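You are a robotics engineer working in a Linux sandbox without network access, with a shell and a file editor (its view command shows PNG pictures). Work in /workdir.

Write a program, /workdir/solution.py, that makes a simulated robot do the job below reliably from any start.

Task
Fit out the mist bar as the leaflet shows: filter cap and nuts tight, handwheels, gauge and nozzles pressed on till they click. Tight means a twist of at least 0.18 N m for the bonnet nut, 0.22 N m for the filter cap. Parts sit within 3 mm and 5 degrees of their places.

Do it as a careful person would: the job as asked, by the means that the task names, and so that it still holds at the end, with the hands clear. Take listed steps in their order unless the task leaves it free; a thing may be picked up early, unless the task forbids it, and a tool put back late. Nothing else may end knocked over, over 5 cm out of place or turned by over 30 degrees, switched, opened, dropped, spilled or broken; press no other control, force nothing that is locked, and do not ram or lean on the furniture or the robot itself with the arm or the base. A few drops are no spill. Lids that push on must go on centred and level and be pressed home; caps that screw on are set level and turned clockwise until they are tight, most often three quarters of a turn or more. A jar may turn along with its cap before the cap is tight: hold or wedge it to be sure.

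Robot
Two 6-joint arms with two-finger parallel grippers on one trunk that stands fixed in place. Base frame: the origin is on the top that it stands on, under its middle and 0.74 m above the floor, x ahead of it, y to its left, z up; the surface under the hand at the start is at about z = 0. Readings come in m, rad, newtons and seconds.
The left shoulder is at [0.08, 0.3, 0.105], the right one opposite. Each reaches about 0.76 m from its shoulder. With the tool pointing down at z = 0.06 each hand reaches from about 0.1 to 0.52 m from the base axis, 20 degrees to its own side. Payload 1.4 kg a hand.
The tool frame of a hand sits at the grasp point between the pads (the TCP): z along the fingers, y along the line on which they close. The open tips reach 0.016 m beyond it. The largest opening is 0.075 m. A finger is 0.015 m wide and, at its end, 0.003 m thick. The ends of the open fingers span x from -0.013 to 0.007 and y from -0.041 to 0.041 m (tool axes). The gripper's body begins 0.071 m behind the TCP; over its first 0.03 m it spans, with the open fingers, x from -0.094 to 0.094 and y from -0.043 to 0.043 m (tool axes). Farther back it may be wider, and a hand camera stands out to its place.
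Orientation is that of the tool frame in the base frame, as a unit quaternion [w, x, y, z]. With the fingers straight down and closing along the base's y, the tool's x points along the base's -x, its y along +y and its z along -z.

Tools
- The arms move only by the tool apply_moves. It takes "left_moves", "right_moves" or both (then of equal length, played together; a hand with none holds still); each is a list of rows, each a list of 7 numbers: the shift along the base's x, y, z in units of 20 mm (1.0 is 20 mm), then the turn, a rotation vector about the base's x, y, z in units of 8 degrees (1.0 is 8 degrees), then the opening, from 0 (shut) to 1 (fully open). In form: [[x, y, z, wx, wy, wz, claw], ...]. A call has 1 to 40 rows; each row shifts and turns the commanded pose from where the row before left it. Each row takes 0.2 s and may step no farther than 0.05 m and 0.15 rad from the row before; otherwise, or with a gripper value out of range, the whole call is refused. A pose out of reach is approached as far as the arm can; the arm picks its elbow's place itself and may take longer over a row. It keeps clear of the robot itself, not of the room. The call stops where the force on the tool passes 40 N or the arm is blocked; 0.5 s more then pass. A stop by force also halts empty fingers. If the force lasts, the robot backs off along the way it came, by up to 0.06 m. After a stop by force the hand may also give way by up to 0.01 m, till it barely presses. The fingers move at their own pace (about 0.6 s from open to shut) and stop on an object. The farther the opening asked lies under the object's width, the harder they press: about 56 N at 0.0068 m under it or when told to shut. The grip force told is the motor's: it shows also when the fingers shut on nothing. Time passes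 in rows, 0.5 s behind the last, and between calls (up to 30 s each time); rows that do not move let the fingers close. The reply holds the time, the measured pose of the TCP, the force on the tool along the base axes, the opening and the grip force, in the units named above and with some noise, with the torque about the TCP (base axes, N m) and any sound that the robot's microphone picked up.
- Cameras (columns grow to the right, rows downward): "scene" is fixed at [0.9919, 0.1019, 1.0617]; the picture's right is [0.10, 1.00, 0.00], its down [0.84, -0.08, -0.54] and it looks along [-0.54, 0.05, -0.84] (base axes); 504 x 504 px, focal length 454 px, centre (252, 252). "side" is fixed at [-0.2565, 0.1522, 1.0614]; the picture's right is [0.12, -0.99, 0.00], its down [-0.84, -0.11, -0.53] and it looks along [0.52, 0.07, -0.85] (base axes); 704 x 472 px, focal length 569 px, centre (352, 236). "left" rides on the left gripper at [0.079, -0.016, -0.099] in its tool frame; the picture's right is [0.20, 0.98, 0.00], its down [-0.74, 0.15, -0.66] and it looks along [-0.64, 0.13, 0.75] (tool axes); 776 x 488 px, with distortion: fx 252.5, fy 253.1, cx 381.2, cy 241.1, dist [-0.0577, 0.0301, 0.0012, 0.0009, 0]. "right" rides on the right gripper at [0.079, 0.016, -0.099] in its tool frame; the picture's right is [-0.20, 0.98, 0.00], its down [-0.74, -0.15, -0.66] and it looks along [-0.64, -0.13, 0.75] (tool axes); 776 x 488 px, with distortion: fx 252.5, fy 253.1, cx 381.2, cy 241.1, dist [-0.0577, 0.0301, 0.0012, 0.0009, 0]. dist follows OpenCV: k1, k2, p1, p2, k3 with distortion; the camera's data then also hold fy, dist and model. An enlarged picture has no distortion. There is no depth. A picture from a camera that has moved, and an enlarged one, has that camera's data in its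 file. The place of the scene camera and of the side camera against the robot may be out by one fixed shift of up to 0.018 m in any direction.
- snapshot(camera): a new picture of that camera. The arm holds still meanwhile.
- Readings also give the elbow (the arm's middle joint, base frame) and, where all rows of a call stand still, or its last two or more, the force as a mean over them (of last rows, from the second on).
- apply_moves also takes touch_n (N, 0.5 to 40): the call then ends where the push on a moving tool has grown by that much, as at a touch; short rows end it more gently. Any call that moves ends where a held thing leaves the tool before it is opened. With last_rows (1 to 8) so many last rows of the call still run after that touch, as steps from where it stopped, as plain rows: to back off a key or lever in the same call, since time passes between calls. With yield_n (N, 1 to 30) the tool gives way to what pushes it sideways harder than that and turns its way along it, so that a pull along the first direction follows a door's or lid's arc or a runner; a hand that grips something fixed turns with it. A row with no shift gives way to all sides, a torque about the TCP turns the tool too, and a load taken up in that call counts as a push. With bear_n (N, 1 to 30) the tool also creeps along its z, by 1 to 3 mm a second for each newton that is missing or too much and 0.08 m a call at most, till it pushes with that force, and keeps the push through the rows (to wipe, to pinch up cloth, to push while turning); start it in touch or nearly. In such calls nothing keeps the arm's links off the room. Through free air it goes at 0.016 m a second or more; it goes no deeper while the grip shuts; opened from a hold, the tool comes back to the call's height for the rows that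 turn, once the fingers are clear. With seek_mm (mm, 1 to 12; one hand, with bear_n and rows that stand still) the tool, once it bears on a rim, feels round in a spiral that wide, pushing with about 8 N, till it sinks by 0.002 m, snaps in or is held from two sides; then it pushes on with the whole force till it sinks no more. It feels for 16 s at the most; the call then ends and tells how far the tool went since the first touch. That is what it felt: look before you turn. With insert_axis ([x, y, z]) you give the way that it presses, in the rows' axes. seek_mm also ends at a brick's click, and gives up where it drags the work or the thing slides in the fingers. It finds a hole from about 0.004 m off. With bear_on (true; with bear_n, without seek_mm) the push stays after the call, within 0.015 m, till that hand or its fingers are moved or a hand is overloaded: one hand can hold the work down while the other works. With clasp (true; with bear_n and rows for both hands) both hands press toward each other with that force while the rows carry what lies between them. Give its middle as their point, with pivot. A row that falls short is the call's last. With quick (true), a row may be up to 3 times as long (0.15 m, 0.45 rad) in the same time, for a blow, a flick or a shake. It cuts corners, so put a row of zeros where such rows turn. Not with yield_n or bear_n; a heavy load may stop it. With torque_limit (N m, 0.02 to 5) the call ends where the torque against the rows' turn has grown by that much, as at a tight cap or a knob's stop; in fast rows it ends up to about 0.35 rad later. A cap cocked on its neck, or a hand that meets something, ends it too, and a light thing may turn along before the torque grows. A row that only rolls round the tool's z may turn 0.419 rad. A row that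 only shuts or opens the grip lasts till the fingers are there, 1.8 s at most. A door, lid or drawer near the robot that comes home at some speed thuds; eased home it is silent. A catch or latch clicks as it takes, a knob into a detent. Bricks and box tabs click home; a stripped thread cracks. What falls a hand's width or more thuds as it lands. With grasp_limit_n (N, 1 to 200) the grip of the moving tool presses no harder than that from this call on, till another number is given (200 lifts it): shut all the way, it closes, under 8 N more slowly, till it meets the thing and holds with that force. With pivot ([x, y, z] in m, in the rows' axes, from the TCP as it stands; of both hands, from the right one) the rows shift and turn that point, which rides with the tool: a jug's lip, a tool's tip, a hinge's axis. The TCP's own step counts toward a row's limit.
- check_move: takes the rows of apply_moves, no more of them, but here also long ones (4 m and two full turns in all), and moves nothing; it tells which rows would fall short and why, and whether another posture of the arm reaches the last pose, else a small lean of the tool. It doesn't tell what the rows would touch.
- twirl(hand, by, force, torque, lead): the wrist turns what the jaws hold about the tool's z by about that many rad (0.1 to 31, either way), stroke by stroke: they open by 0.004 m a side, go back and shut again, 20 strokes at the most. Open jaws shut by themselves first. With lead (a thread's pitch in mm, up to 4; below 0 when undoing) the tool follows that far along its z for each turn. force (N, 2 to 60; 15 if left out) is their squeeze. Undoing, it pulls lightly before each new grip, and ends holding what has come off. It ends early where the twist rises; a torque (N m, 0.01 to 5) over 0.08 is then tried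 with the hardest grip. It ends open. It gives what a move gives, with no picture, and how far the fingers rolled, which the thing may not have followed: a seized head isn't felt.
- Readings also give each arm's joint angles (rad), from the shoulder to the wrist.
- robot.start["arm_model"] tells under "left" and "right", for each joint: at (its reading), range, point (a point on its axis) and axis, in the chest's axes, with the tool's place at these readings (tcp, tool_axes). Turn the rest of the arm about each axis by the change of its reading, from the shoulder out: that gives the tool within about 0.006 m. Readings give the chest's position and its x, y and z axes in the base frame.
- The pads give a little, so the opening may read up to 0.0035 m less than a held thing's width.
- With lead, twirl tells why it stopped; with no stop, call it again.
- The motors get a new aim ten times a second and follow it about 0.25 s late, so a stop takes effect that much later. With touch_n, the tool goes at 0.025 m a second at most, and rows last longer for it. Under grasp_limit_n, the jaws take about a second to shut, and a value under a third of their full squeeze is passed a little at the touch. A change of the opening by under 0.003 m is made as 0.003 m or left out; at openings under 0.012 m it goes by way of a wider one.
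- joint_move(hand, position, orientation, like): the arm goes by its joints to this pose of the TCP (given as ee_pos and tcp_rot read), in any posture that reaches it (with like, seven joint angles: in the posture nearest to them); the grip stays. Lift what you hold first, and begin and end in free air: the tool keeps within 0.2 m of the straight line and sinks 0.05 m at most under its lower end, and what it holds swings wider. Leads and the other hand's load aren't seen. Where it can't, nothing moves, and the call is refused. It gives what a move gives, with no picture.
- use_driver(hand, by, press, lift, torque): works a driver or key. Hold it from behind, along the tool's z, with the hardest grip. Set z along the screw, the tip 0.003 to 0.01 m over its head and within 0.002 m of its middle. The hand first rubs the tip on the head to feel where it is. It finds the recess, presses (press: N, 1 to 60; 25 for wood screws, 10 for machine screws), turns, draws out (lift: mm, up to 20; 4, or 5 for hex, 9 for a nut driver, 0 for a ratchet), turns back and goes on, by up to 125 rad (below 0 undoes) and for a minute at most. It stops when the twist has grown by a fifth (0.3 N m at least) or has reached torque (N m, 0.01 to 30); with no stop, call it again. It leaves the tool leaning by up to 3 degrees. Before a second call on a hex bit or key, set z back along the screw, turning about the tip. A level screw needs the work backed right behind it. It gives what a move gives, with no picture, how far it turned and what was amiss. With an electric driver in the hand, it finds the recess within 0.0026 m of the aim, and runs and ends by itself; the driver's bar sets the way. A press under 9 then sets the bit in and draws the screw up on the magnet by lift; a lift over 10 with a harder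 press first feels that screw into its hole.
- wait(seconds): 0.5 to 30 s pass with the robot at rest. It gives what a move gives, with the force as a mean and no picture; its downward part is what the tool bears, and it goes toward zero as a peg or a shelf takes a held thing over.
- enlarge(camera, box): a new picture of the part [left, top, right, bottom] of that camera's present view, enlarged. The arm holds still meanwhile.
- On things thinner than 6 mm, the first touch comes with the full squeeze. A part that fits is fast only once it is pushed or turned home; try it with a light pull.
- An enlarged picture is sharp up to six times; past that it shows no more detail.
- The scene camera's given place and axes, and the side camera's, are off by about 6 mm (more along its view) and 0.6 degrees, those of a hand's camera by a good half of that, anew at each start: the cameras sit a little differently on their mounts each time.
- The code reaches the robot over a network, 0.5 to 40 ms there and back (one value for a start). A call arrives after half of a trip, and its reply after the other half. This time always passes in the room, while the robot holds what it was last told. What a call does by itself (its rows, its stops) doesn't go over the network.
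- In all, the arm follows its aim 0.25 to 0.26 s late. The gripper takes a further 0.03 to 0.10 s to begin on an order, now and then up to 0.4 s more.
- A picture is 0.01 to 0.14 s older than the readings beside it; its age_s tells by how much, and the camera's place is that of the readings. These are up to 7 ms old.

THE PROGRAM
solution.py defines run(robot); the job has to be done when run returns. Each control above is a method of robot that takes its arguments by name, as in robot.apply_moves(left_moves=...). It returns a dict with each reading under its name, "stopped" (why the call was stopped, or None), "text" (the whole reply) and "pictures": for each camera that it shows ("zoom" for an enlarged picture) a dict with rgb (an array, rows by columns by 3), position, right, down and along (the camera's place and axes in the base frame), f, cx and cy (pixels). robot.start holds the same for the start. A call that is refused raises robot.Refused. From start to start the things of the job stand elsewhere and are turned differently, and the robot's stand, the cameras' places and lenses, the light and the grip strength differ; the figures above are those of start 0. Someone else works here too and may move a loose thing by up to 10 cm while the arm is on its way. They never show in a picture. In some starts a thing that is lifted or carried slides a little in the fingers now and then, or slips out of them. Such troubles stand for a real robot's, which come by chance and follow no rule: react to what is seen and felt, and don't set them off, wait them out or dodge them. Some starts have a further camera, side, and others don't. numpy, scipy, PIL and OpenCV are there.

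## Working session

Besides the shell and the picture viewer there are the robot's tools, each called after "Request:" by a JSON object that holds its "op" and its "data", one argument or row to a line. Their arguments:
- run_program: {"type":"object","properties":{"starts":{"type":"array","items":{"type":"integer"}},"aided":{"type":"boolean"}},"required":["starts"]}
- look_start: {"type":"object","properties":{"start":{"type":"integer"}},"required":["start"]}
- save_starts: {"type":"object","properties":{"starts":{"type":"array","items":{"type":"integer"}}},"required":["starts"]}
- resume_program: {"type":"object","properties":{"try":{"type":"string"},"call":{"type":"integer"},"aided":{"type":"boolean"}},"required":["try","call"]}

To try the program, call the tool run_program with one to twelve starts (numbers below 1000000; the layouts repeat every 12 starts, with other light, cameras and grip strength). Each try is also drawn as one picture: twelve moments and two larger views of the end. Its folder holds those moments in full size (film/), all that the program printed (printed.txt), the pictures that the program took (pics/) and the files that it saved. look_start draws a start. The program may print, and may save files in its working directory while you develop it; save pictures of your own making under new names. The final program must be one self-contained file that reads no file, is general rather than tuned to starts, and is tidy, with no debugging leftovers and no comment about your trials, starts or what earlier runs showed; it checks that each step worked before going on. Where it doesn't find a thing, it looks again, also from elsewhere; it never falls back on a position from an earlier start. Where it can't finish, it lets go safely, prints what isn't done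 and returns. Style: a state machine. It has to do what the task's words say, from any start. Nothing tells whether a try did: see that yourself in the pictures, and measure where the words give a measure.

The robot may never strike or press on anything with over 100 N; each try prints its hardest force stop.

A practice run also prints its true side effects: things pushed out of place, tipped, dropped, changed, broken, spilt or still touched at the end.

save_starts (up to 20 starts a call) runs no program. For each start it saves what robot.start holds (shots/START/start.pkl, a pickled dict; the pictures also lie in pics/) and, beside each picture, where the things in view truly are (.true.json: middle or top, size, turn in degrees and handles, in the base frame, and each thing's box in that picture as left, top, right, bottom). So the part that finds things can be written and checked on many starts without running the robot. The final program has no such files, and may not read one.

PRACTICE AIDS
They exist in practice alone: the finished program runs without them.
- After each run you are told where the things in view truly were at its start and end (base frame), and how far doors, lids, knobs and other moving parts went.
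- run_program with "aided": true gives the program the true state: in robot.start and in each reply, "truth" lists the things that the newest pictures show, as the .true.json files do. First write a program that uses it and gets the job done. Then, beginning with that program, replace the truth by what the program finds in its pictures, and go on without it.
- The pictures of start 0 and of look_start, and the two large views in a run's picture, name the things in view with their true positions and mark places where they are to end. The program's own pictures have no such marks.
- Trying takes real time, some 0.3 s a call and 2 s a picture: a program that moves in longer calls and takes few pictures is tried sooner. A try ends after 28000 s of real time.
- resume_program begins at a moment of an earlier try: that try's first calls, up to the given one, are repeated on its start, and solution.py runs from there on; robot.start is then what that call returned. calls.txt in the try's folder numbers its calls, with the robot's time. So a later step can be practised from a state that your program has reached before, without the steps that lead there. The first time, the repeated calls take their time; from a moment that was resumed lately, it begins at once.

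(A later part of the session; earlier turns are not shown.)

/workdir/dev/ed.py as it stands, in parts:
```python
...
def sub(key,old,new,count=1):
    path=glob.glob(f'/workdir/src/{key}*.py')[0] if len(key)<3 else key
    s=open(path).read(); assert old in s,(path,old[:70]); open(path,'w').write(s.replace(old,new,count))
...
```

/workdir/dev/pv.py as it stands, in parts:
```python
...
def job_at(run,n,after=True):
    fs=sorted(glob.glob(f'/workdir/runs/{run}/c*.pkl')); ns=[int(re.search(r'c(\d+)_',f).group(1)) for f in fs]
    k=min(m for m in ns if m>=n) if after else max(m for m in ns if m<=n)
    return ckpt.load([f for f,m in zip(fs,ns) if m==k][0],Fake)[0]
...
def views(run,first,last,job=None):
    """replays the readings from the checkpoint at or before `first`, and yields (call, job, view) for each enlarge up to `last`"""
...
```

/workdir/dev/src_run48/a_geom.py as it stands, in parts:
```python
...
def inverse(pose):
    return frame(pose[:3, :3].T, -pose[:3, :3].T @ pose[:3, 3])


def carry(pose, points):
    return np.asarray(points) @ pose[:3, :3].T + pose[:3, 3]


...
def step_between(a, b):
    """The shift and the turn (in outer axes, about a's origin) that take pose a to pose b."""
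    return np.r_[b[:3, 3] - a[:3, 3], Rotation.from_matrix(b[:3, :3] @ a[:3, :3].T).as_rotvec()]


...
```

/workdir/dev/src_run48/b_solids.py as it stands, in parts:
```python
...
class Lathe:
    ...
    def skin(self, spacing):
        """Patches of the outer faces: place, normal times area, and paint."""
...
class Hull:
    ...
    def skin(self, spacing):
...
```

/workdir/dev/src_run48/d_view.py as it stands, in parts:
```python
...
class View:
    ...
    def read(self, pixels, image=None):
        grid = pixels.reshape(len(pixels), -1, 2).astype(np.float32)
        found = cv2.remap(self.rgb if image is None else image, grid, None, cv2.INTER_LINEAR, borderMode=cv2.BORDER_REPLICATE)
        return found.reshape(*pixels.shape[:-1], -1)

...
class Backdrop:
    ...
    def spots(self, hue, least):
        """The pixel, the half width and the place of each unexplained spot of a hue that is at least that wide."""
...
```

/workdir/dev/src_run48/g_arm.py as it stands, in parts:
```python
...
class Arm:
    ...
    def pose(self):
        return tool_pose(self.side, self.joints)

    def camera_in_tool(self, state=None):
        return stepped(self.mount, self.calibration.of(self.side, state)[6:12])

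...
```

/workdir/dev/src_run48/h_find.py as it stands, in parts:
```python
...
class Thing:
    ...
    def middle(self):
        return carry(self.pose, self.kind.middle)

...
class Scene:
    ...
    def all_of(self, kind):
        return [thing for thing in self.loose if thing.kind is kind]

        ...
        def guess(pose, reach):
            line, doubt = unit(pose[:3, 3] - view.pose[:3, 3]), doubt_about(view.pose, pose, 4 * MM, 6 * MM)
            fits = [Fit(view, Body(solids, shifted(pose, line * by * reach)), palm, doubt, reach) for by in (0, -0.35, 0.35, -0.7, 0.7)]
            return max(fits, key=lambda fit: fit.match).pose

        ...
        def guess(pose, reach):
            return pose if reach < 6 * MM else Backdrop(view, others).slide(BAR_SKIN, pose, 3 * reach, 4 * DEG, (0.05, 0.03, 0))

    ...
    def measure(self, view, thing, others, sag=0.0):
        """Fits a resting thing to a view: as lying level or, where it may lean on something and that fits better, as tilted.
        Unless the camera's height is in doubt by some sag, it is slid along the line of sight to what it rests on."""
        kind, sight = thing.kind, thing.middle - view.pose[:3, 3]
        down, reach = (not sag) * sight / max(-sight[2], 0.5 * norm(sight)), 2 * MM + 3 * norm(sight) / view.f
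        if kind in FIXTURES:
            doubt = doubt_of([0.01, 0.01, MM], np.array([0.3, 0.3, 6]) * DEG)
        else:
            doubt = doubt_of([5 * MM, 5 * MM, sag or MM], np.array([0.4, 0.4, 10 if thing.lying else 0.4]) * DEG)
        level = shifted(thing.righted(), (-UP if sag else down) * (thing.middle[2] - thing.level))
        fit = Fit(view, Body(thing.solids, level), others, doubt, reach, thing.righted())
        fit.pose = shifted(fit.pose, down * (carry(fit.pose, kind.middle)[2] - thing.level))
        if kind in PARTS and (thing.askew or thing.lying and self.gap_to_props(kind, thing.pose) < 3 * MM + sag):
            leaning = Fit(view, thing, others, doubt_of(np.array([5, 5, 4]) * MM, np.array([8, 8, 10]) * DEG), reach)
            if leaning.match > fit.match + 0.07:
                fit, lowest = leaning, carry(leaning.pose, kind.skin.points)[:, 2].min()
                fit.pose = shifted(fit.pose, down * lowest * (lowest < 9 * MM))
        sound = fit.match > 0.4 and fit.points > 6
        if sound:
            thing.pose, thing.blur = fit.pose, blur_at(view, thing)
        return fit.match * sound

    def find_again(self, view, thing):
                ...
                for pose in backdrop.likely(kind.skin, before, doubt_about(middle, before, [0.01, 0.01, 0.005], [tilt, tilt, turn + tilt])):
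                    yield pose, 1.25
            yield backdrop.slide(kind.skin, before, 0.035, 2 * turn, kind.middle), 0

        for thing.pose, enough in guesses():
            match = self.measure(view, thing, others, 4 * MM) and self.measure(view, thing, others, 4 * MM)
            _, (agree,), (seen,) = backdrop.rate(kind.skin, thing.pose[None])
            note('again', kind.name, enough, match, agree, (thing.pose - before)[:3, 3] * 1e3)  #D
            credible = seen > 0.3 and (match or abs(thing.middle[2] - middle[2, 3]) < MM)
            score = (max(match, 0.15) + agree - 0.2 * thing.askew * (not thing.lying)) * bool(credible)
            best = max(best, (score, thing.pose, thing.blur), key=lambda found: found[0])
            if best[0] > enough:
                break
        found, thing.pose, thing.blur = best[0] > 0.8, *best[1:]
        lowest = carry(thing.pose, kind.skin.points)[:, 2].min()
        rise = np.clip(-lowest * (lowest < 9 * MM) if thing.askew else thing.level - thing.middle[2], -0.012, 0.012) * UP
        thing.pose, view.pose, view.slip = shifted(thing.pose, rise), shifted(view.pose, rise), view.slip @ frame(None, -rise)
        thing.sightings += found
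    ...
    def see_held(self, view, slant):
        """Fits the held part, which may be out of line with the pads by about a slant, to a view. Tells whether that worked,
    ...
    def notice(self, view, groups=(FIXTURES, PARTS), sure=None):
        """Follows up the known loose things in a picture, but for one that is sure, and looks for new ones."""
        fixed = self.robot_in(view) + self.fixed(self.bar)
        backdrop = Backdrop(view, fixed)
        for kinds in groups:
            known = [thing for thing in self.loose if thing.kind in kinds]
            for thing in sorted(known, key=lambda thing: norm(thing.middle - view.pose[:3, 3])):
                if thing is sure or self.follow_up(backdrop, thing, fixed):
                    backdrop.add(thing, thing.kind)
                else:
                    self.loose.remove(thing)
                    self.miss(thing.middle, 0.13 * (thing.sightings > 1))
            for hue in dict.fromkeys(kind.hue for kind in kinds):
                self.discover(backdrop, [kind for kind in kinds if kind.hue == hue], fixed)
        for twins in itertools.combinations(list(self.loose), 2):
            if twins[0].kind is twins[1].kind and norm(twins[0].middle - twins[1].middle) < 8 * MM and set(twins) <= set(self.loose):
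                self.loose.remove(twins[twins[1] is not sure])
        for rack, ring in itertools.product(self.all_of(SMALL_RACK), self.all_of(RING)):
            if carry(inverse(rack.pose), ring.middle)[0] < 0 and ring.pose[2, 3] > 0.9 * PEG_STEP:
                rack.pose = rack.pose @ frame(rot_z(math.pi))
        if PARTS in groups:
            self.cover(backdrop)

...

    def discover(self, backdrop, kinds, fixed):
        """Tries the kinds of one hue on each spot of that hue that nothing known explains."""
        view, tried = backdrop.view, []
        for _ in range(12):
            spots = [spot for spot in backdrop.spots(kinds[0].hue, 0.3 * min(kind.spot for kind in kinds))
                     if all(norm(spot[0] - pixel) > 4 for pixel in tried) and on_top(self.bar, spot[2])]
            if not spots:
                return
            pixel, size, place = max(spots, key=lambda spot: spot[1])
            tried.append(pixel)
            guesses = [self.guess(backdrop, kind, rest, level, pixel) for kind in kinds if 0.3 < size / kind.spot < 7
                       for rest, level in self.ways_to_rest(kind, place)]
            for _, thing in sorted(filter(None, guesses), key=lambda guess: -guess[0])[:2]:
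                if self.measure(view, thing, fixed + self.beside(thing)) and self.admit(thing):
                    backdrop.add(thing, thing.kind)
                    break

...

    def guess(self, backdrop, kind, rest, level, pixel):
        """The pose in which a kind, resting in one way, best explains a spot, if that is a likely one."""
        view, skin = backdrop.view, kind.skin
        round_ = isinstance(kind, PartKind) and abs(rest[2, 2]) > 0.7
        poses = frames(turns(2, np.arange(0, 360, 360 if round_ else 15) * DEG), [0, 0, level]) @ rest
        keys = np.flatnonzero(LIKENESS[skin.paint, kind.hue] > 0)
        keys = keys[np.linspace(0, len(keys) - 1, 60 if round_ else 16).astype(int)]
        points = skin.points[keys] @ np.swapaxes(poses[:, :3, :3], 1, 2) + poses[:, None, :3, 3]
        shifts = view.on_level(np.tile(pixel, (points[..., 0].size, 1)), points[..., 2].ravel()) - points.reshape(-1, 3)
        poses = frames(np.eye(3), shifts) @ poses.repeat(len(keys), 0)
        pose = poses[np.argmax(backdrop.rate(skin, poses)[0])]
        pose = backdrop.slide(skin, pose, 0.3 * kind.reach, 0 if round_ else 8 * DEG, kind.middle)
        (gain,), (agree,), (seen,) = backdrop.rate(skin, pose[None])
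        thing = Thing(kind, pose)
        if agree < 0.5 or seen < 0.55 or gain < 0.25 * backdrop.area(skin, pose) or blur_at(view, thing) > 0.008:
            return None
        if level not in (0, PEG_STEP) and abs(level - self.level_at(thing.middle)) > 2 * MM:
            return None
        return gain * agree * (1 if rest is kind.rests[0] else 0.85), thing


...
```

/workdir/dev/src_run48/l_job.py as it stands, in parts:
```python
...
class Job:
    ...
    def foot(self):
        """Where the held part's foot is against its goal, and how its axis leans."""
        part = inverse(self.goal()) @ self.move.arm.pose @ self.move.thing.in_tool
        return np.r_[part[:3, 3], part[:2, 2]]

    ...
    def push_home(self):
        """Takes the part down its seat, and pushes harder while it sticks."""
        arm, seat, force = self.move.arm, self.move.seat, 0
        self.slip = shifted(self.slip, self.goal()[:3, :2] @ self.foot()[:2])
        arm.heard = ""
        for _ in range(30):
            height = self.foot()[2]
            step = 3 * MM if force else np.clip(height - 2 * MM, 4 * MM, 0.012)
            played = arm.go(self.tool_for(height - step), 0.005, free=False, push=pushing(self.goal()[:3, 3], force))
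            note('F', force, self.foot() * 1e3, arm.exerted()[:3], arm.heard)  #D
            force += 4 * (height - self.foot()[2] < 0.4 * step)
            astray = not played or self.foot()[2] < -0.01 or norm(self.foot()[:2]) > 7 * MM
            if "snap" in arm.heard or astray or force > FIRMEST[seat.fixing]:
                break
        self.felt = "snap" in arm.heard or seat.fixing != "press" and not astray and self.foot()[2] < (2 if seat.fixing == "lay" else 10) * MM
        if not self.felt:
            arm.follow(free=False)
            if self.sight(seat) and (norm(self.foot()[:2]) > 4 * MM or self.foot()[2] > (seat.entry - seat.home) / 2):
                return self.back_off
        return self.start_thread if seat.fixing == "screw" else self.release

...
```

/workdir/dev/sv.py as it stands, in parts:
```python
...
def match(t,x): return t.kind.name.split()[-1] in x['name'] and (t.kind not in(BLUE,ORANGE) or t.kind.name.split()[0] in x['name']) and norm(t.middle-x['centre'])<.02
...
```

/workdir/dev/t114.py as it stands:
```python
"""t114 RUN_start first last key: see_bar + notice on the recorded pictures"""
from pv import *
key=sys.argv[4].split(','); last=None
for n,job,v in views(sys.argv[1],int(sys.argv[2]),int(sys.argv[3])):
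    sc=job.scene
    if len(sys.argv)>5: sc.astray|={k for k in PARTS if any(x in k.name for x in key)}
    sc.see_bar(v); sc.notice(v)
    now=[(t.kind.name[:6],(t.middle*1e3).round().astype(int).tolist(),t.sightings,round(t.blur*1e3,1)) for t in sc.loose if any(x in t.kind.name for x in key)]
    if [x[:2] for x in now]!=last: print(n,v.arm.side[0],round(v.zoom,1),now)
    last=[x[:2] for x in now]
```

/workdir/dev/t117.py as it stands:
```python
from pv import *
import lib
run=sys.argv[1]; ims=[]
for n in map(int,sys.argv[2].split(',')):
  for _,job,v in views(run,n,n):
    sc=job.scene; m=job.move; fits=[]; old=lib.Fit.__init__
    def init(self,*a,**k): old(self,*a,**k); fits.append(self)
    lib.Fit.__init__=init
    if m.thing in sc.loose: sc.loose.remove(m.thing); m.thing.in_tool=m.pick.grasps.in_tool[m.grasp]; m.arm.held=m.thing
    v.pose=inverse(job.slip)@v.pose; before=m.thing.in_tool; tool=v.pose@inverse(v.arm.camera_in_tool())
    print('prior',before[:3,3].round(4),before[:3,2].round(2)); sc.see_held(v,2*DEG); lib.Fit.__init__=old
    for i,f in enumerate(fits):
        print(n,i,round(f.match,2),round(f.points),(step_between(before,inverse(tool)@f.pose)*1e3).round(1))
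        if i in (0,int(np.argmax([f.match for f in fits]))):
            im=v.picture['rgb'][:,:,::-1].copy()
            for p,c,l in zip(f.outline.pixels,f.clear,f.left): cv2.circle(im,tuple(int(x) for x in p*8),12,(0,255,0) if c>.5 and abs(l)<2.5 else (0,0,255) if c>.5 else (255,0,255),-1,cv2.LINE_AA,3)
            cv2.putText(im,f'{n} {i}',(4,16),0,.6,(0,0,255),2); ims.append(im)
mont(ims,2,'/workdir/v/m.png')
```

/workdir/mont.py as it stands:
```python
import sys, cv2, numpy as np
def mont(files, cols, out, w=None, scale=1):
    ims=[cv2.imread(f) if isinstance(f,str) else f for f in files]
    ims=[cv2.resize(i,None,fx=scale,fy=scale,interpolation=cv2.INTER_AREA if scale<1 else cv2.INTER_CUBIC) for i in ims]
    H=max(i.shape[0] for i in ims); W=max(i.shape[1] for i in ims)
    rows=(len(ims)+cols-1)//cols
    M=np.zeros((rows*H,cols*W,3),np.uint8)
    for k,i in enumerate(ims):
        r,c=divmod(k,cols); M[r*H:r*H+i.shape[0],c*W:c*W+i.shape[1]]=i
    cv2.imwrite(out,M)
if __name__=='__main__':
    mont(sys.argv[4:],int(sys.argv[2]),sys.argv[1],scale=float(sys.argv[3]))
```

```bash
cd /workdir/dev; python t117.py 048_start48 1142,1144; grep -a -n -A14 "MOVE gauge" ../runs/048_start5[0-9]/log.txt ../runs/048_start49/log.txt | grep -a -E "MOVE" | cut -c1-190
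```

```text
prior [0.0353 0.     0.0284] [-0.87  0.   -0.5 ]
1142 0 0.26 28 [ 0.6 -0.5 -0.5  1.1 18.  -2.1]
1142 1 0.32 29 [ -0.1  -0.4   0.5  -5.2 -89.5  -1.3]
1142 2 0.27 28 [ 0.6 -0.5 -0.6 -0.1 17.7 -0.5]
1142 3 0.26 28 [ 0.6 -0.5 -0.5  0.1 20.1 -0.7]
prior [0.0341 0.     0.0282] [-0.87  0.   -0.5 ]
1144 0 0.42 44 [ 1.9 -0.5 -0.6  2.7 18.9 -4.8]
1144 1 0.61 56 [   1.    -0.4    0.7   -1.7 -106.4   -3.7]
1144 2 0.62 57 [   1.    -0.4    0.7   -1.8 -106.3   -3.6]
1144 3 0.63 58 [   1.    -0.4    0.7   -2.  -106.    -3.3]
../runs/048_start50/log.txt:1152:1044 t2097 MOVE gauge [640.6 267.9 23.4] left tilt 30 h [0. 0. 45.4] skew 0 cost 2.71 seat [-67. 0. 40.5]
../runs/048_start50/log.txt:1162:1050 t2107 MOVE gauge [648.3 258.1 23.4] left tilt 37.5 h [0. 0. 40.8] skew 0 cost 3.31 seat [-67. 0. 40.5]
../runs/048_start51/log.txt:1171:1037 t2043 MOVE gauge [463.7 -159.1 23.4] right tilt 0 h [0. 0. 36.1] skew 0 cost 1.35e-05 seat [-67. 0. 40.5]
../runs/048_start52/log.txt:1015:867 t1727 MOVE gauge [467.7 269.9 23.4] left tilt 22.5 h [0. 0. 36.1] skew 0 cost 0.546 seat [-67. 0. 40.5]
../runs/048_start53/log.txt:1224:1168 t2268 MOVE gauge [264.7 -121. 23.4] right tilt 30 h [0. 0. 40.8] skew 0 cost 2.35 seat [-67. 0. 40.5]
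../runs/048_start54/log.txt:1281:1043 t2068 MOVE gauge [296.1 148.2 23.6] right tilt 15 h [0. 0. 31.5] skew 0 cost 0.171 seat [-67. 0. 40.5]
../runs/048_start55/log.txt:1141:1049 t2095 MOVE gauge [540.5 615.7 23.4] left tilt 30 h [0. 0. 36.1] skew 0 cost 1.83 seat [-67. 0. 40.5]
../runs/048_start56/log.txt:1115:1033 t2008 MOVE gauge [628.8 81.2 24.1] left tilt 45 h [0. 0. 40.8] skew 0 cost 9.33 seat [-67. 0. 40.5]
../runs/048_start56/log.txt:1210:1097 t2092 MOVE gauge [206.8 -88.6 15.3] right tilt 22.5 h [0. 0. 36.1] skew 0 cost 0.545 seat [-67. 0. 40.5]
../runs/048_start57/log.txt:1160:1041 t2078 MOVE gauge [561.4 446.2 20.8] left tilt -37.5 h [0. 0. 45.4] skew 0 cost 14.3 table [374.7 -221.5 4. ]
../runs/048_start57/log.txt:1175:1053 t2109 MOVE gauge [540.7 452.3 20.8] left tilt -97.5 h [0. 0. 40.8] skew 0 cost 8.28 table [516.6 541.7 4. ]
../runs/048_start57/log.txt:1204:1078 t2153 MOVE gauge [506.3 561.4 15.3] left tilt 37.5 h [0. 0. 40.8] skew 0 cost 4.66 seat [-67. 0. 40.5]
../runs/048_start58/log.txt:1159:1019 t1957 MOVE gauge [400.2 43.7 23.4] right tilt 0 h [0. 0. 31.5] skew 0 cost 0.00347 seat [-67. 0. 40.5]
../runs/048_start59/log.txt:1221:1081 t2150 MOVE gauge [166. -129.8 23.4] right tilt 22.5 h [0. 0. 36.1] skew 0 cost 0.478 seat [-67. 0. 40.5]
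../runs/048_start49/log.txt:1287:1087 t2051 MOVE gauge [187.9 670.4 23.4] left tilt 0 h [0. 0. 36.1] skew 0 cost 0.0129 seat [-67. 0. 40.5]
```

View /workdir/v/m.png

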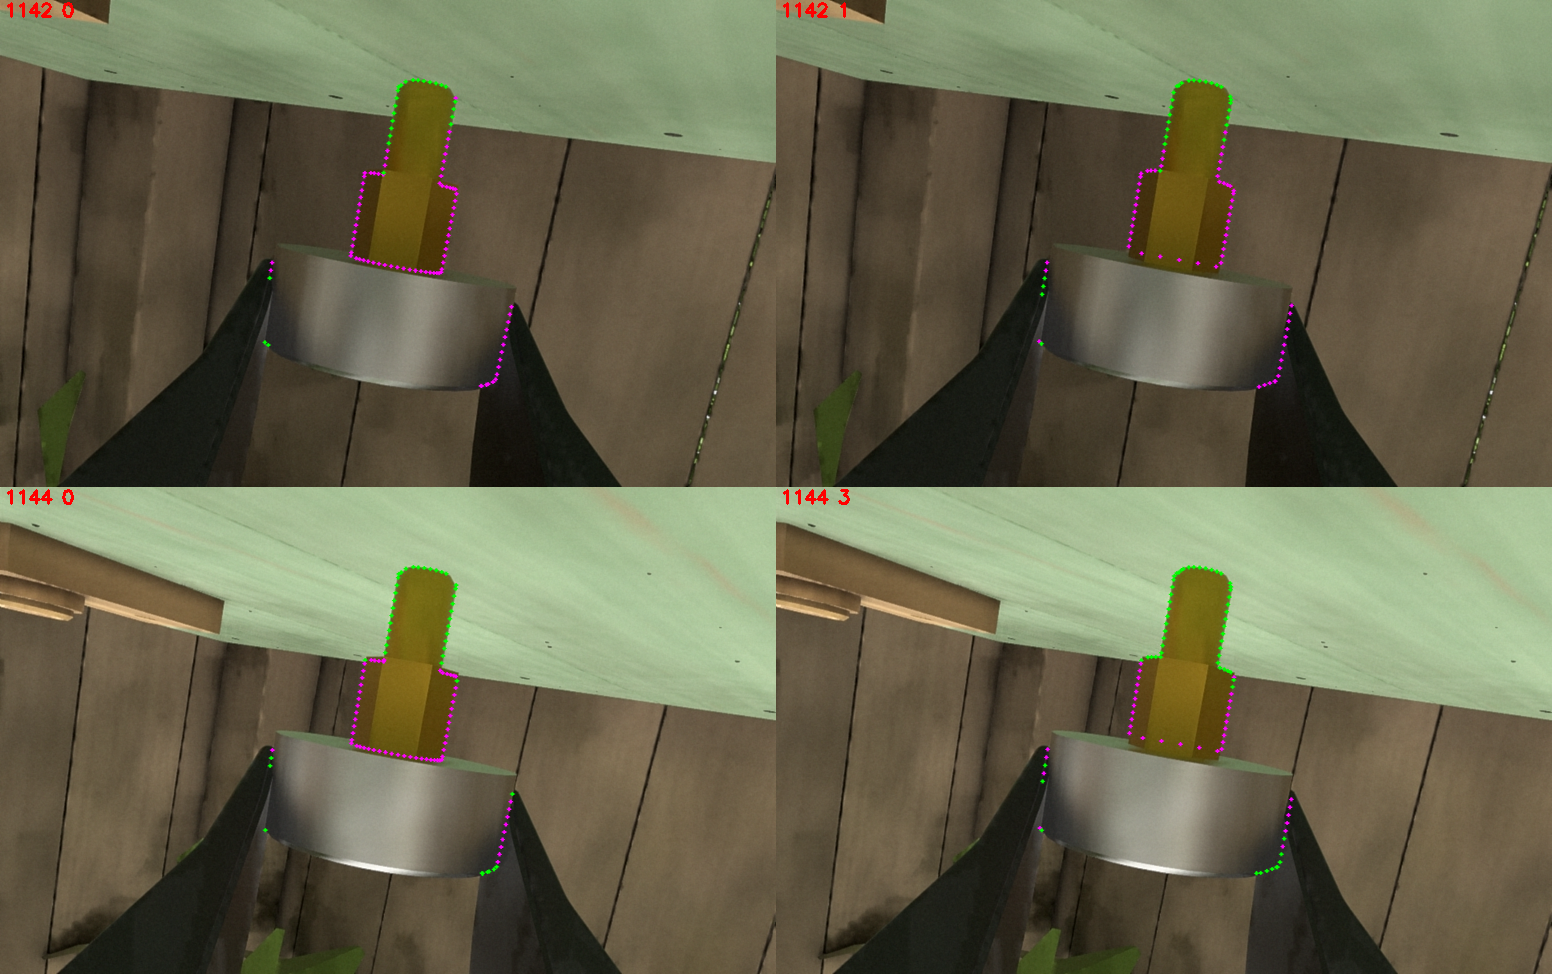

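```bash
cd /workdir; for f in runs/045_*/log.txt runs/048_*/log.txt; do awk -v f=$(echo $f | cut -d/ -f2) '/ MOVE /{kind=$4" "$5} / held [2-9] .* True/{ $2=""; print f,kind,$0}' $f; done | cut -c1-130 | awk '{print}' | head -60
```

```text
045_start36 sealing ring 137  held 2 0.49 15 [0.5 -0.3 -0.6 39.3 11.1 -27.2] True
045_start40 bonnet nut 571  held 2 0.66 93 [-0.1 -0.2 9.4 0.3 -10.4 0.5] True
045_start47 bonnet nut 521  held 2 0.63 84 [-0.4 0. 0.6 -1. -6. 0.1] True
045_start47 bonnet nut 630  held 2 0.62 82 [-0.3 0.2 0.5 0.7 -36.2 0. ] True
048_start48 gauge [751.1 1144  held 4 0.63 58 [1. -0.4 0.7 -2. -106. -3.3] True
048_start55 sealing ring 159  held 3 0.77 61 [2.1 -0.2 1.4 34.2 78.6 15.8] True
048_start57 filter cap 196  held 4 0.68 56 [0.7 0. -0.6 -4.8 18.4 3. ] True
```

```bash
cd /workdir/dev; cat > t119.py <<'EOF'
"""all held sightings of some runs in which a wide fit won: how far the picture tells it from the first"""
from pv import *
import lib
for run in sys.argv[1:]:
  L=open(f'/workdir/runs/{run}/log.txt',errors='replace').read().split('\n')
  for i,l in enumerate(L):
    m=re.match(r'(\d+) t\d+ held [2-9] ',l)
    if not m: continue
    n=int(m.group(1))
    try: _,job,v=next(views(run,n,n))
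    except Exception as e: continue
    sc=job.scene; m=job.move; fits=[]; old=lib.Fit.__init__
    def init(self,*a,**k): old(self,*a,**k); fits.append(self)
    lib.Fit.__init__=init
    if m.thing in sc.loose: sc.loose.remove(m.thing); m.thing.in_tool=m.pick.grasps.in_tool[m.grasp]; m.arm.held=m.thing
    v.pose=inverse(job.slip)@v.pose; before=m.thing.in_tool; tool=v.pose@inverse(v.arm.camera_in_tool())
    sc.see_held(v,max(abs(m.pick.skew)/2,(15 if m.thing.kind is RING else 2)*DEG)); lib.Fit.__init__=old
    f=max(fits,key=lambda fit: (fit.match + 0.1 * (fit is fits[0])) * fit.points ** 0.3)
    if f is fits[0] or f.match<.45: continue
    d=step_between(fits[0].pose,f.pose); nxt=next((x for x in L[i+1:] if ' held ' in x or 'MOVE' in x),'')
    print(run[4:],n,m.thing.kind.name[:9],'%.2f/%d -> %.2f/%d'%(fits[0].match,fits[0].points,f.match,f.points),(step_between(before,inverse(tool)@f.pose)*1e3).round().astype(int),'chi %.1f'%math.sqrt(d@f.knowledge@d),l.split()[-1][0],'| next',' '.join(nxt.split()[3:12])[:52])
EOF
python t119.py 048_start4{8,9} 048_start5{0,1,2,3,4,5,6,7,8,9} 2>&1 | tail -50
```

```text
start48 161 sealing r 0.33/38 -> 0.70/74 [  0  -1   0  92 190  77] chi 141.4 F | next 1 0.53 46 [-1.7 0.2 -0.4 -9.2 18.2 18.5]
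start48 185 sealing r 0.27/24 -> 0.71/51 [ -2   0   6 -60 159  30] chi 69.4 F | next sealing ring [566.5 279.7 77.9] left tilt 36 h
start48 1144 gauge 0.42/43 -> 0.63/58 [   1    0    1   -2 -106   -3] chi 10.6 T | next gauge [408.4 -240.3 23.4] right tilt -26.1 h [0.
start50 150 sealing r 0.00/20 -> 0.85/112 [  10    9   12 -594   -6  452] chi 688.7 F | next 1 0.84 138 [-0.1 -0.1 0.1 5.8 -8.2 -3.7]
start50 169 sealing r 0.40/43 -> 0.80/85 [ -1  -2  -3 132  16 -53] chi 95.2 F | next filter cap [647.6 398. 19.2] left tilt 37.5 h
start50 340 cartridge 0.27/41 -> 0.75/110 [ 1  0 12 -7 -8  0] chi 113.1 F | next 1 0.86 125 [0.2 -0.1 -0.6 2.2 -3. 0.
start50 1362 blue nozz 0.00/3 -> 0.67/96 [  -9   36   -4 -231  -21  509] chi 693.2 F | next 1 0.61 88 [0.5 -0.3 -1.5 0.2 20. -1.4]
start51 1260 blue nozz 0.13/11 -> 0.46/81 [   2   43   -6 -506  -23 -420] chi 434.6 F | next 1 0.47 87 [0. -0. -0.3 -0.9 -3. -0.5]
start54 120 sealing r 0.00/13 -> 0.97/168 [   7   -3    9  232   -5 -192] chi 457.5 F | next 1 0.92 156 [-0. 0. 0.3 1.8 -0.5 -0.6]
start54 1289 orange no 0.38/43 -> 0.46/53 [ 3  0 -3 -2 14  0] chi 5.2 F | next 1 0.73 84 [-0.5 -0. 0.2 -1.4 -6.9 -2.2]
start55 156 sealing r 0.00/26 -> 0.69/79 [  0  -1   6 133 -59 -23] chi 71.3 F | next 3 0.77 61 [2.1 -0.2 1.4 34.2 78.6 15.8]
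start55 159 sealing r 0.60/52 -> 0.77/61 [ 2  0  1 34 79 16] chi 49.1 T | next 1 0.78 68 [0.2 -0.1 0. 0.3 2.8 -0.4]
start56 1070 gauge 0.00/0 -> 0.84/20 [ -3   1  -6  -9 116   9] chi 201.5 F | next 1 0 0 [0. 0. -0. 0. -0. 0.]
start56 1082 gauge 0.12/14 -> 0.53/76 [  1   1  11  20 -24  -5] chi 185.7 F | next 1 0.55 78 [-0.9 0. 0.8 1.1 -11.3 -1.8]
start56 1377 orange no 0.58/68 -> 0.70/91 [  3   1  -3  -1 -25   3] chi 19.2 F | next 1 0.76 95 [-0.4 -0.4 1.9 0.2 -20.1 -2.9]
start57 140 sealing r 0.00/20 -> 0.93/138 [   6    6   11 -486  -67  365] chi 634.2 F | next 1 0.92 148 [-0.1 -0.1 0.1 3.3 0.4 -3.
start57 1160 blue nozz 0.37/37 -> 0.48/50 [ 4 -1 -3  5 14  5] chi 10.4 F | next 1 0.72 75 [-0.6 -0.3 -0.6 3. -12.3 3.5]
```

```bash
cd /workdir/dev; cat ed.py; cat t113.py; python t113.py 048_start48 71 | grep -i -E "gauge|leaflet"; python t113.py 048_start48 1160 | grep -i -E "gauge|leaflet"; sed -n 1,60p ../src/b_solids.py
```

```text
import glob
def sub(key,old,new,count=1):
    path=glob.glob(f'/workdir/src/{key}*.py')[0] if len(key)<3 else key
    s=open(path).read(); assert old in s,(path,old[:70]); open(path,'w').write(s.replace(old,new,count))
def redo(key,start,end,new):
    """replaces from the text start up to (not including) the text end"""
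    path=glob.glob(f'/workdir/src/{key}*.py')[0]; s=open(path).read(); i=s.index(start); j=s.index(end,i+len(start)) if end else len(s); open(path,'w').write(s[:i]+new+s[j:])
from pv import *
job=job_at(sys.argv[1],int(sys.argv[2])); sc=job.scene
print('bar',sc.bar[:3,3].round(3),round(math.atan2(sc.bar[1,0],sc.bar[0,0])/DEG))
for t in sc.loose: print(t.kind.name,(t.middle*1e3).round(),t.pose[:3,2].round(2),t.sightings,round(t.blur*1e3,1))
leaflet [ 561. -101.  135.] [ 0. -0.  1.] 7 3.0
gauge [748. 456.  23.] [ 0. -0.  1.] 5 3.9
gauge [ 408. -240.   23.] [-0. -0.  1.] 1 3.2
leaflet [556. -93. 135.] [0.01 0.   1.  ] 11 2.9
gauge [ 408. -240.   23.] [-0. -0.  1.] 6 10.0


# ---------------------------------------------------------------- solids

HUES = ("table", "dark", "grey", "white", "red", "orange", "yellow", "wood", "green", "blue")
COLOURS = {  # each paint's usual colour (0 if it has none), and the hues that it may show
    "table": ((145, 180, 150), "table"), "plate": ((170, 175, 185), "white grey dark"), "grey": ((100, 108, 120), "grey dark"),
    "bore": ((48, 50, 60), "dark grey"), "black": ((48, 52, 53), "dark"), "black top": ((78, 78, 86), "dark grey"),
    "rubber": ((25, 25, 28), "dark grey"), "finger": ((62, 64, 68), " ".join(HUES)), "white": ((220, 224, 230), "white grey"),
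    "paper": ((225, 225, 220), "white grey dark red blue orange"), "steel": ((185, 185, 182), "white grey dark"),
    "mesh": ((125, 132, 138), "grey white dark"), "chrome": ((0, 0, 0), "table grey dark white"),
    "wood": ((205, 165, 120), "wood"), "wood side": ((125, 100, 65), "wood dark yellow"),
    "hose": ((45, 85, 60), "dark table green"), "green": ((60, 170, 110), "green"), "green side": ((25, 95, 55), "green dark"),
    "red": ((220, 65, 65), "red"), "red side": ((140, 45, 35), "red orange"),
    "blue": ((50, 105, 220), "blue"), "blue bore": ((25, 60, 140), "blue dark"),
    "orange": ((228, 120, 50), "orange wood"), "orange bore": ((150, 60, 15), "orange dark"),
    "brass": ((175, 135, 20), "yellow"), "brass bore": ((85, 70, 15), "yellow dark"), "yellow": ((205, 180, 45), "yellow"),
    "unknown": ((0, 0, 0), " ".join(HUES)),
}
PAINT = {name: i for i, name in enumerate(COLOURS)}
PALETTE = np.array([colour for colour, _ in COLOURS.values()], float)
LIKENESS = np.array([[1 if hue in hues.split() else -1 if hue == "table" else -0.6 for hue in HUES] for _, hues in COLOURS.values()])


class Lathe:
    """A turned shape. Its outline (radius and height in mm, paint of the face that begins there)
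    runs outward along the bottom, up the side and inward along the top."""

    def __init__(self, outline, pose=None):
        self.pose = np.eye(4) if pose is None else pose
        self.rz = np.array([p[:2] for p in outline], float) * MM
        paints = itertools.accumulate((p[2:] for p in outline[:-1]), lambda last, new: new or last)
        self.paint = np.array([PAINT[p[0]] for p in paints])
        low, high = self.rz[:, 1].min(), self.rz[:, 1].max()
        self.middle = np.array([0, 0, (low + high) / 2])
        self.reach = float(np.hypot(self.rz[:, 0], self.rz[:, 1] - self.middle[2]).max())
        self.drums = []
        for (r0, z0), (r1, z1) in zip(self.rz, self.rz[1:]):
            if z1 > z0 and z1 > (self.drums[-1][2] if self.drums else low):
                if self.drums and abs(max(r0, r1) - self.drums[-1][0]) < 1.6 * MM:
                    self.drums[-1] = (max(r0, r1, self.drums[-1][0]), self.drums[-1][1], z1)
                else:
                    self.drums.append((max(r0, r1), z0, z1))

    def moved(self, pose):
        twin = copy.copy(self)
        twin.pose = pose
        return twin

    def hit(self, eye, rays):
        """How far each ray from the eye runs to the surface, and the paint there."""
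        (r0, z0), (dr, dz) = self.rz[:-1].T, np.diff(self.rz, axis=0).T
        flat = np.abs(dz) < 1e-9
        slope = dr / np.where(flat, 1, dz)
        rise = np.where(np.abs(rays[:, 2:]) < 1e-9, 1e-9, rays[:, 2:])
        spread, lean, out = (rays[:, :2] ** 2).sum(1)[:, None], (rays[:, :2] @ eye[:2])[:, None], eye[:2] @ eye[:2]
        r_eye = r0 + slope * (eye[2] - z0)
        a, b = spread - (slope * rise) ** 2, lean - r_eye * slope * rise
        root = b * b - a * (out - r_eye ** 2)
        run = (-b - np.sign(dz) * np.sqrt(np.maximum(root, 0))) / np.where(np.abs(a) < 1e-12, 1e-12, a)
```

```bash
cd /workdir; cat > /tmp/e1.py <<'EOF'
from ed import *
# held: a wide fit must differ visibly from the first
sub('h','''        if sound:
            held.in_tool = inverse(tool) @ fit.pose
''','''        if sound:
            apart = step_between(fits[0].pose, fit.pose)
            held.in_tool = inverse(tool) @ (fit if apart @ fit.knowledge @ apart > 15 ** 2 else fits[0]).pose
''')
# gauge by its stem
sub('h','''            for hue in dict.fromkeys(kind.hue for kind in kinds):
                self.discover(backdrop, [kind for kind in kinds if kind.hue == hue], fixed)
''','''            for hue in dict.fromkeys(kind.hue for kind in kinds):
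                self.discover(backdrop, hue, [kind for kind in kinds if hue in self.marks(kind)], fixed)
''')
sub('h','''    def discover(self, backdrop, kinds, fixed):
        """Tries the kinds of one hue on each spot of that hue that nothing known explains."""''','''    def marks(self, kind):
        """The hues by which a kind is spotted. A gauge that has fallen over may show only its brass stem."""
        return [kind.hue] + [CARTRIDGE.hue] * (kind is GAUGE and kind in self.astray)

    def discover(self, backdrop, hue, kinds, fixed):
        """Tries some kinds on each spot of a hue that nothing known explains."""''')
sub('h','backdrop.spots(kinds[0].hue, 0.3','backdrop.spots(hue, 0.3')
sub('h','self.guess(backdrop, kind, rest, level, pixel) for kind','self.guess(backdrop, kind, rest, level, hue, pixel) for kind')
sub('h','def guess(self, backdrop, kind, rest, level, pixel):','def guess(self, backdrop, kind, rest, level, hue, pixel):')
sub('h','LIKENESS[skin.paint, kind.hue] > 0)','LIKENESS[skin.paint, hue] > 0)')
sub('h','''            credible = seen > 0.3 and (match or abs(thing.middle[2] - middle[2, 3]) < MM)
''','''            credible = seen > 0.3 and (match or abs(thing.middle[2] - middle[2, 3]) < MM and not (kind is GAUGE and before[2, 2] > 0.7))
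''')
sub('l','''        arm, seat, force = self.move.arm, self.move.seat, 0
''','''        arm, seat, force, lowest = self.move.arm, self.move.seat, 0, np.inf
''')
sub('l','''            force += 4 * (height - self.foot()[2] < 0.4 * step)
''','''            force, lowest = force + 4 * (height - self.foot()[2] < 0.4 * step), min(lowest, self.foot()[2])
''')
sub('l','''        self.felt = "snap" in arm.heard or seat.fixing != "press" and not astray and self.foot()[2] < (2 if seat.fixing == "lay" else 10) * MM
''','''        leeway = (2 + self.tries[seat, "retake"] if seat.fixing == "lay" else 10) * MM
        self.felt = "snap" in arm.heard or seat.fixing != "press" and not astray and lowest < leeway
''')
EOF
PYTHONPATH=dev python /tmp/e1.py; cd dev; python t114.py 048_start48 1156 1200 gauge x 2>&1 | tail; python - <<'EOF'
from pv import *
job=job_at('048_start48',71); sc=job.scene
l=sc.all_of(LEAFLET)[0]
for g in sc.all_of(GAUGE): print(carry(inverse(l.pose),g.middle))
EOF
```

```text
1156 l 1.0 [('gauge', [408, -240, 23], 6, 10.0), ('gauge', [485, 483, 23], np.int64(10), 3.0)]
1158 l 1.0 [('gauge', [408, -240, 23], 6, 10.0), ('gauge', [561, 480, 23], 0, np.float64(3.3))]
1159 l 2.6 [('gauge', [408, -240, 23], 6, 10.0), ('gauge', [562, 482, 23], 1, np.float64(2.9))]
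1160 l 2.9 [('gauge', [408, -240, 23], 6, 10.0), ('gauge', [562, 480, 23], 2, np.float64(2.3))]
[-0.5166 -0.2034  0.0224]
[0.2066 0.0748 0.0232]
```

```bash
cd /workdir; grep -a -n -B3 -A1 "NO WAY" runs/048_start49/log.txt | grep -a -E "MOVE|NO WAY" | cut -c1-170 | head -24; echo; grep -a -E "no move" runs/048_start53/log.txt runs/048_start57/log.txt | cut -c1-200 | uniq -f3; echo;  grep -a -E "BAULK|SET ASIDE|MISSED" -H runs/048_start5{1,3,5,6,8}/log.txt | cut -c10-60
```

```text
463-423 t719 MOVE cartridge [53.7 170.8 29. ] left tilt 0 h [0. 0. 44.] skew 0 cost 3.95 seat [70. 0. 40.5]
465:426 t722 NO WAY
467-426 t722 MOVE cartridge [53.7 170.8 29. ] left tilt 37.5 h [0. 0. 57.] skew 0 cost 6.86 seat [70. 0. 40.5]
469:429 t725 NO WAY
471-429 t725 MOVE cartridge [53.7 170.8 29. ] right tilt 52.5 h [0. 0. 44.] skew 0 cost 7.2 seat [70. 0. 40.5]
473:433 t732 NO WAY
475-433 t732 MOVE cartridge [53.7 170.8 29. ] left tilt -7.5 h [0. 0. 57.] skew 0 cost 8.2 seat [70. 0. 40.5]
477:436 t735 NO WAY
479-436 t735 MOVE cartridge [53.7 170.8 29. ] right tilt 52.5 h [0. 0. 44.] skew 0 cost 9.86 seat [70. 0. 40.5]
481:439 t738 NO WAY
483-439 t738 MOVE cartridge [53.7 170.8 29. ] left tilt -7.5 h [0. 0. 57.] skew 0 cost 10.1 seat [70. 0. 40.5]
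485:442 t741 NO WAY
1210-1019 t1938 MOVE handwheel [149. 265.9 7.5] left tilt -7.5 h [0. 0. 12.7] skew 0 cost 10.3 seat [70. 0. 88.8]
1212:1022 t1942 NO WAY
1214-1022 t1942 MOVE handwheel [149. 265.9 7.5] left tilt -15 h [0. 0. 12.7] skew 0 cost 10.9 seat [70. 0. 88.8]
1216:1025 t1945 NO WAY
1218-1025 t1945 MOVE handwheel [149. 265.9 7.5] left tilt -37.5 h [0. 0. 12.7] skew 0 cost 10.6 table [185.6 133.8 0. ]
1220:1028 t1948 NO WAY
1222-1028 t1948 MOVE handwheel [149. 265.9 7.5] left tilt -37.5 h [0. 0. 12.7] skew 0 cost 11.2 table [135.4 58.9 0. ]
1224:1031 t1958 NO WAY

runs/048_start53/log.txt:348 t695 no move for cartridge [array([ 825.1286, -271.6352,   28.7726]), array([ 777.3965, -247.1656,   28.6281])]
runs/048_start53/log.txt:351 t701 no move for cartridge [array([ 824.8152, -271.1305,   29.    ]), array([ 783.0536, -243.4561,   29.    ])]
runs/048_start53/log.txt:364 t741 no move for cartridge [array([ 825.3148, -272.1381,   29.    ]), array([ 783.6092, -244.4556,   29.    ])]
runs/048_start57/log.txt:1024 t2039 no move for gauge []
runs/048_start57/log.txt:1113 t2213 no move for blue nozzle [array([405.4145, -20.5942,   9.1236]), array([ 424.7503, -220.2679,    9.1236])]

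start51/log.txt:91 t225 MISSED
start51/log.txt:1099 t2134 BAULK
start51/log.txt:1240 t2372 MISSED
start53/log.txt:1323 t2495 BAULK
start55/log.txt:211 t401 SET ASIDE
start55/log.txt:1100 t2174 BAULK
start55/log.txt:1336 t2562 BAULK
start55/log.txt:1340 t2566 BAULK
start55/log.txt:1344 t2571 BAULK
start55/log.txt:1348 t2576 BAULK
start56/log.txt:1058 t2044 BAULK
start56/log.txt:1064 t2050 BAULK
start56/log.txt:1074 t2062 BAULK
start56/log.txt:1078 t2066 BAULK
start56/log.txt:1079 t2068 SET ASIDE
start56/log.txt:1316 t2464 MISSED
start56/log.txt:1327 t2479 MISSED
start58/log.txt:1178 t2207 MISSED
```

```bash
cd /workdir; cat src/i_plan.py; grep -a -E "MOVE|no move" runs/048_start53/log.txt | awk '$1>=300 && $1<=560' | cut -c1-165 | uniq -f3 | sed 's/\.[0-9]\+//g'
```

```text
# ---------------------------------------------------------------- routes

PARKED = np.array([0, -0.72, 1.85, 1.44, 0, 0])
STAND_GUARD = obstacles_of(Body(STAND[:2], np.eye(4)), 3 * MM) + obstacles_of(Body(STAND[2:], np.eye(4)), 0.014)


def foot_guard(side):
    """The room round an arm's foot that the robot keeps its hands out of."""
    foot = frame(None, shoulder(side) * [1, 1, 0])
    return [Obstacle(foot, (0.031, 0.108, 0.053)), Obstacle(foot, (0.037, 0.101, 0.02), 3 * MM), Obstacle(foot, (0, 0.093), 0.058)]


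def arm_guard(side, joints):
    """The room round one arm, and round the stand, that the other arm keeps out of."""
    links = link_poses(side, joints)
    bodies = [Body(PALM + WRIST + fingers(OPEN), links[-1])] + [Body(solids, links[i]) for i, solids in LIMBS]
    return [obstacle for body in bodies for obstacle in obstacles_of(body, 0.03)] + STAND_GUARD + foot_guard(side)


PARKED_GUARDS = {side: arm_guard(side, PARKED) for side in SIDES}


class Room:
    """What one arm has to keep clear of, and by what share it may cut into the usual margins."""

    def __init__(self, scene, arm, leave_out=(), slack=0.0):
        self.scene, self.arm, self.side, self.slack = scene, arm, arm.side, slack
        other = scene.other(arm)
        self.other_now, self.other_parked = arm_guard(other.side, other.joints), PARKED_GUARDS[other.side]
        self.foot = foot_guard(arm.side)
        bar = scene.bar
        self.things = obstacles_of(Body(BAR, bar)) + obstacles_of(Body(HOSE + WALL, bar), 3 * MM)
        for thing in scene.fitted:
            self.things += [] if thing in leave_out else obstacles_of(Body(thing.solids, bar @ thing.pose))
        for thing in scene.loose:
            self.things += [] if thing in leave_out else obstacles_of(thing, 0.6 * thing.blur + 2 * MM * (thing.kind is LEAFLET))
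        if not scene.all_of(LEAFLET):
            self.things += obstacles_of(Body(LEAFLET.solids, bar @ at_mm(40, 150)), 0.04) + obstacles_of(Body(LEAFLET.solids, bar @ at_mm(40, 220)), 0.06)

    def from_robot(self, joints, tool_balls, other):
        """The clearance between the hand and the rest of the robot, which goes by its readings."""
        joints = joints - self.arm.bias(0)
        links = link_poses(self.side, joints)
        hand = placed(links[-1], tool_balls)
        local = (hand[..., :3] - links[1][..., None, :3, 3]) @ links[1][..., :3, :3]
        local[..., 2] -= np.clip(local[..., 2], 0, 0.26)
        own = (np.linalg.norm(local + [7 * MM, 0, 0], axis=-1) - hand[..., 3] - 0.047).min(-1)
        return np.minimum(own, np.minimum(clearance(hand, self.foot, 0.05), clearance(arm_balls(self.side, joints, tool_balls), other, 0.05)))

    def clear(self, joints, tool_balls):
        """The clearance of each set of joint angles from things, and its height over the table."""
        balls = arm_balls(self.side, joints, tool_balls)
        return (np.minimum(clearance(balls, self.things), self.from_robot(joints, tool_balls, self.other_now) + 8 * MM),
                height_over_table(balls[..., :len(tool_balls), :]) - self.scene.floor)

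    def tool_balls(self):
        arm = self.arm
        balls = hand_balls(self.side, max(arm.gap, arm.opening))
        return np.r_[balls, placed(arm.held.in_tool, part_balls(arm.held.kind))] if arm.held else balls

    def route(self, start, goal):
        """Joint angles to pass on a free way between two sets of them, or None."""
        balls, chance = self.tool_balls(), np.random.default_rng(0)
        ends = np.array([start, goal])
        spare, places = np.minimum(*self.clear(ends, balls)), tool_pose(self.side, ends)[:, :3, 3]

        def free(a, b, widening):
            joints = np.linspace(a, b, 2 + int(np.abs(b - a) @ [40, 40, 35, 20, 15, 10]))
            away = np.linalg.norm(tool_pose(self.side, joints)[:, None, :3, 3] - places, axis=-1)
            needed = np.minimum((spare - 1.5 * MM + widening * np.maximum(away - 0.01, 0)).min(1), 0.022)
            return (np.minimum(*self.clear(joints, balls)) > needed).all()

        def way_out(end, attempt):
            if attempt == 0:
                return self.arm.solve(self.arm.raised(tool_pose(self.side, end), 0.06))[0]
            if attempt < 5:
                return end - [0, 0.12 * attempt, 0, 0, 0, 0]
            return (end + (PARKED - end) * [0, 1, 1, 1, 1, 1] * chance.uniform(0, 0.9)
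                    + chance.normal([0, -0.1, -0.15, 0, 0, 0], [0.2, 0.15, 0.3, 0.2, 0.2, 0.3]))

        if free(start, goal, 0.17):
            return [goal]
        exits = [[[start]], [[goal]]]
        for widening, attempt in itertools.product((0.17, 0.08, 0.02), range(40)):
            for found, others in zip(exits, exits[::-1]):
                stem = found[min(attempt % 2, len(found) - 1)]
                way = stem + [np.clip(way_out(stem[-1], attempt), LOWEST + 0.08, HIGHEST - 0.08)]
                if free(*way[-2:], widening):
                    found.append(way)
                    for other in others[:1] + others[1:][-3:]:
                        if free(way[-1], other[-1], widening):
                            return (way + other[::-1] if found is exits[0] else other + way[::-1])[1:]
        return None

    def permits(self, *legs):
        """Tells whether the arm may follow some legs. Near its own body the robot is asked."""
        return self.from_robot(self.arm.rows_of(legs), self.tool_balls(), self.other_now).min() > 0.03 or self.arm.reaches(*legs)

    def travel(self, goal, onward=(), **options):
        """Takes the arm to joint angles by a free way, if it may go on from there along some legs. Tells whether it got there."""
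        legs = [(via, FAST) for via in self.route(self.arm.joints, goal) or ()]
        return bool(legs) and self.permits(*legs, *onward) and self.arm.follow(*legs, **options)

    def outlooks(self, chance, count=400):
        """Postures, high and clear of everything, from which the hand may look at the table."""
        joints = chance.uniform([-1.7, -0.6, 0.6, 0.6, -0.7, -1.9], [1.7, 1.0, 2.3, 1.45, 0.7, 1.9], (count, 6))
        joints = joints[tool_pose(self.side, joints)[:, 2, 2] < -0.45]
        beside, height = self.clear(joints, self.tool_balls())
        return joints[(beside > 0.028) & (height > 0.025) & (height + self.scene.floor > 0.1)]

    def camera_view(self, joints):
        return View(self.arm.lens, tool_pose(self.side, joints) @ self.arm.camera_in_tool())
309 t642 MOVE cartridge [621 -268 29. ] right tilt 30 h [0. 0. 50] skew 0 cost 1 seat [140. 0. 40]
348 t695 no move for cartridge [array([ 825, -271,   28]), array([ 777, -247,   28])]
351 t701 no move for cartridge [array([ 824, -271,   29.    ]), array([ 783, -243,   29.    ])]
364 t741 no move for cartridge [array([ 825, -272,   29.    ]), array([ 783, -244,   29.    ])]
389 t782 MOVE cartridge [783 -244 29. ] right tilt 63 h [0. 0. 48] skew 0 cost 7 table [505 -544.  0. ]
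427 t828 MOVE cartridge [504 -543. 29. ] right tilt 15 h [0. 0. 44.] skew 0 cost 0 seat [70. 0. 40]
480 t897 MOVE orange nozzle [748 -295 9] right tilt -40 h [0. 0. 61] skew -8 cost 13 table [524 -455 0. ]
511 t948 MOVE cartridge [825 -272 29. ] right tilt 0 h [0. 4 42] skew 0 cost 19 table [376 239 7]
553 t1017 MOVE cartridge [364 211 11] left tilt 45 h [0. 0. 44.] skew 0 cost 3 seat [0. 0. 40]
```

```bash
cd /workdir; awk '$1>=1322 && $1<=1362' runs/048_start55/log.txt | grep -v " > \| F " | cut -c1-150 | sed 's/ t[0-9]* / /' | head -60
```

```text
1323 near [-0.2 -0.2 5.3] for 3.21
1328    dip 6.79 left 0.186 gave 0.163 calls 4 lead 1.62
1329 down [0.2 0.2 0.3] [0.5 0.4 0.1]
1330 gap 18.7 width 20 force 59.2 [0. -0.1 0.1 -0.1 -0.1 -0.2]
1332 held 1 0.49 42 [0.6 0.3 -1.3 -2.5 -0.6 -2.6] False
1332 sight  
1335 bar 0.87 226 slip [0.2 -1.2 1.1]
1336 held 1 0.61 52 [0.2 0.2 -0.1 -2.6 1. -2.7] False
1336 seat 0.6 13 [0.1 0.9 0.1]
1336 sight [0.2 -0.8 20.4 3. 3.8] TRUE [0. 2.] z[ 54. 135.] yaw -162.0 tilt 1
1336 BAULK
1337 rethink: cost 13.9 17.5
1339 bar 0.89 227 slip [0.1 -0.4 0.8]
1340 held 1 0.59 49 [0. -0. -0. -0.3 -0.1 -0.3] False
1340 seat 0.65 11 [0.2 -0.2 -0. ]
1340 sight [0.3 -0.9 22.2 -0.7 -3.8] TRUE [0. 2.] z[ 56. 136.] yaw -172.0 tilt 0
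1340 BAULK
1341 rethink: cost 16.1 21.9
1343 bar 0.83 213 slip [0.1 0.2 1.4]
1344 held 1 0.59 50 [0. -0. -0. 0.2 0.5 0.2] False
1344 seat 0.61 12 [-0.1 0. 0. ]
1344 sight [0.7 -0.3 20. 2.1 4.6] TRUE [1. 3.] z[ 54. 134.] yaw -151.0 tilt 1
1344 BAULK
1345 rethink: cost 21.1 24.1
1347 bar 0.87 228 slip [-0.3 -0.9 0.6]
1348 held 1 0.61 51 [-0. 0. -0.1 -0.2 -0.8 -0.2] False
1348 seat 0.61 12 [0.3 0.9 0.1]
1348 sight [0.6 -1.3 22.1 -2.9 1.3] TRUE [0. 2.] z[ 56. 136.] yaw -172.0 tilt 0
1348 BAULK
1349 rethink: cost 23.4 29.1
1351 bar 0.87 223 slip [0.1 0.1 1.4]
1352 held 1 0.57 48 [0. 0. 0. -0.1 1. -0.1] False
1352 seat 0.67 12 [0.1 -0.3 -0. ]
1352 sight [-0.4 -0.6 19.5 1.8 3.9] TRUE [-0.  3.] z[ 53. 133.] yaw -151.0 tilt 1
1353 nudged [0.2 1. 19.2 -0.3 -3.1]
1359    dip 10.3 left 1.75 gave 1.78 calls 6 lead 1.42
1360 dipped [-0.3 -0.1 10.7 20.7 25.8] depth 3.69
```

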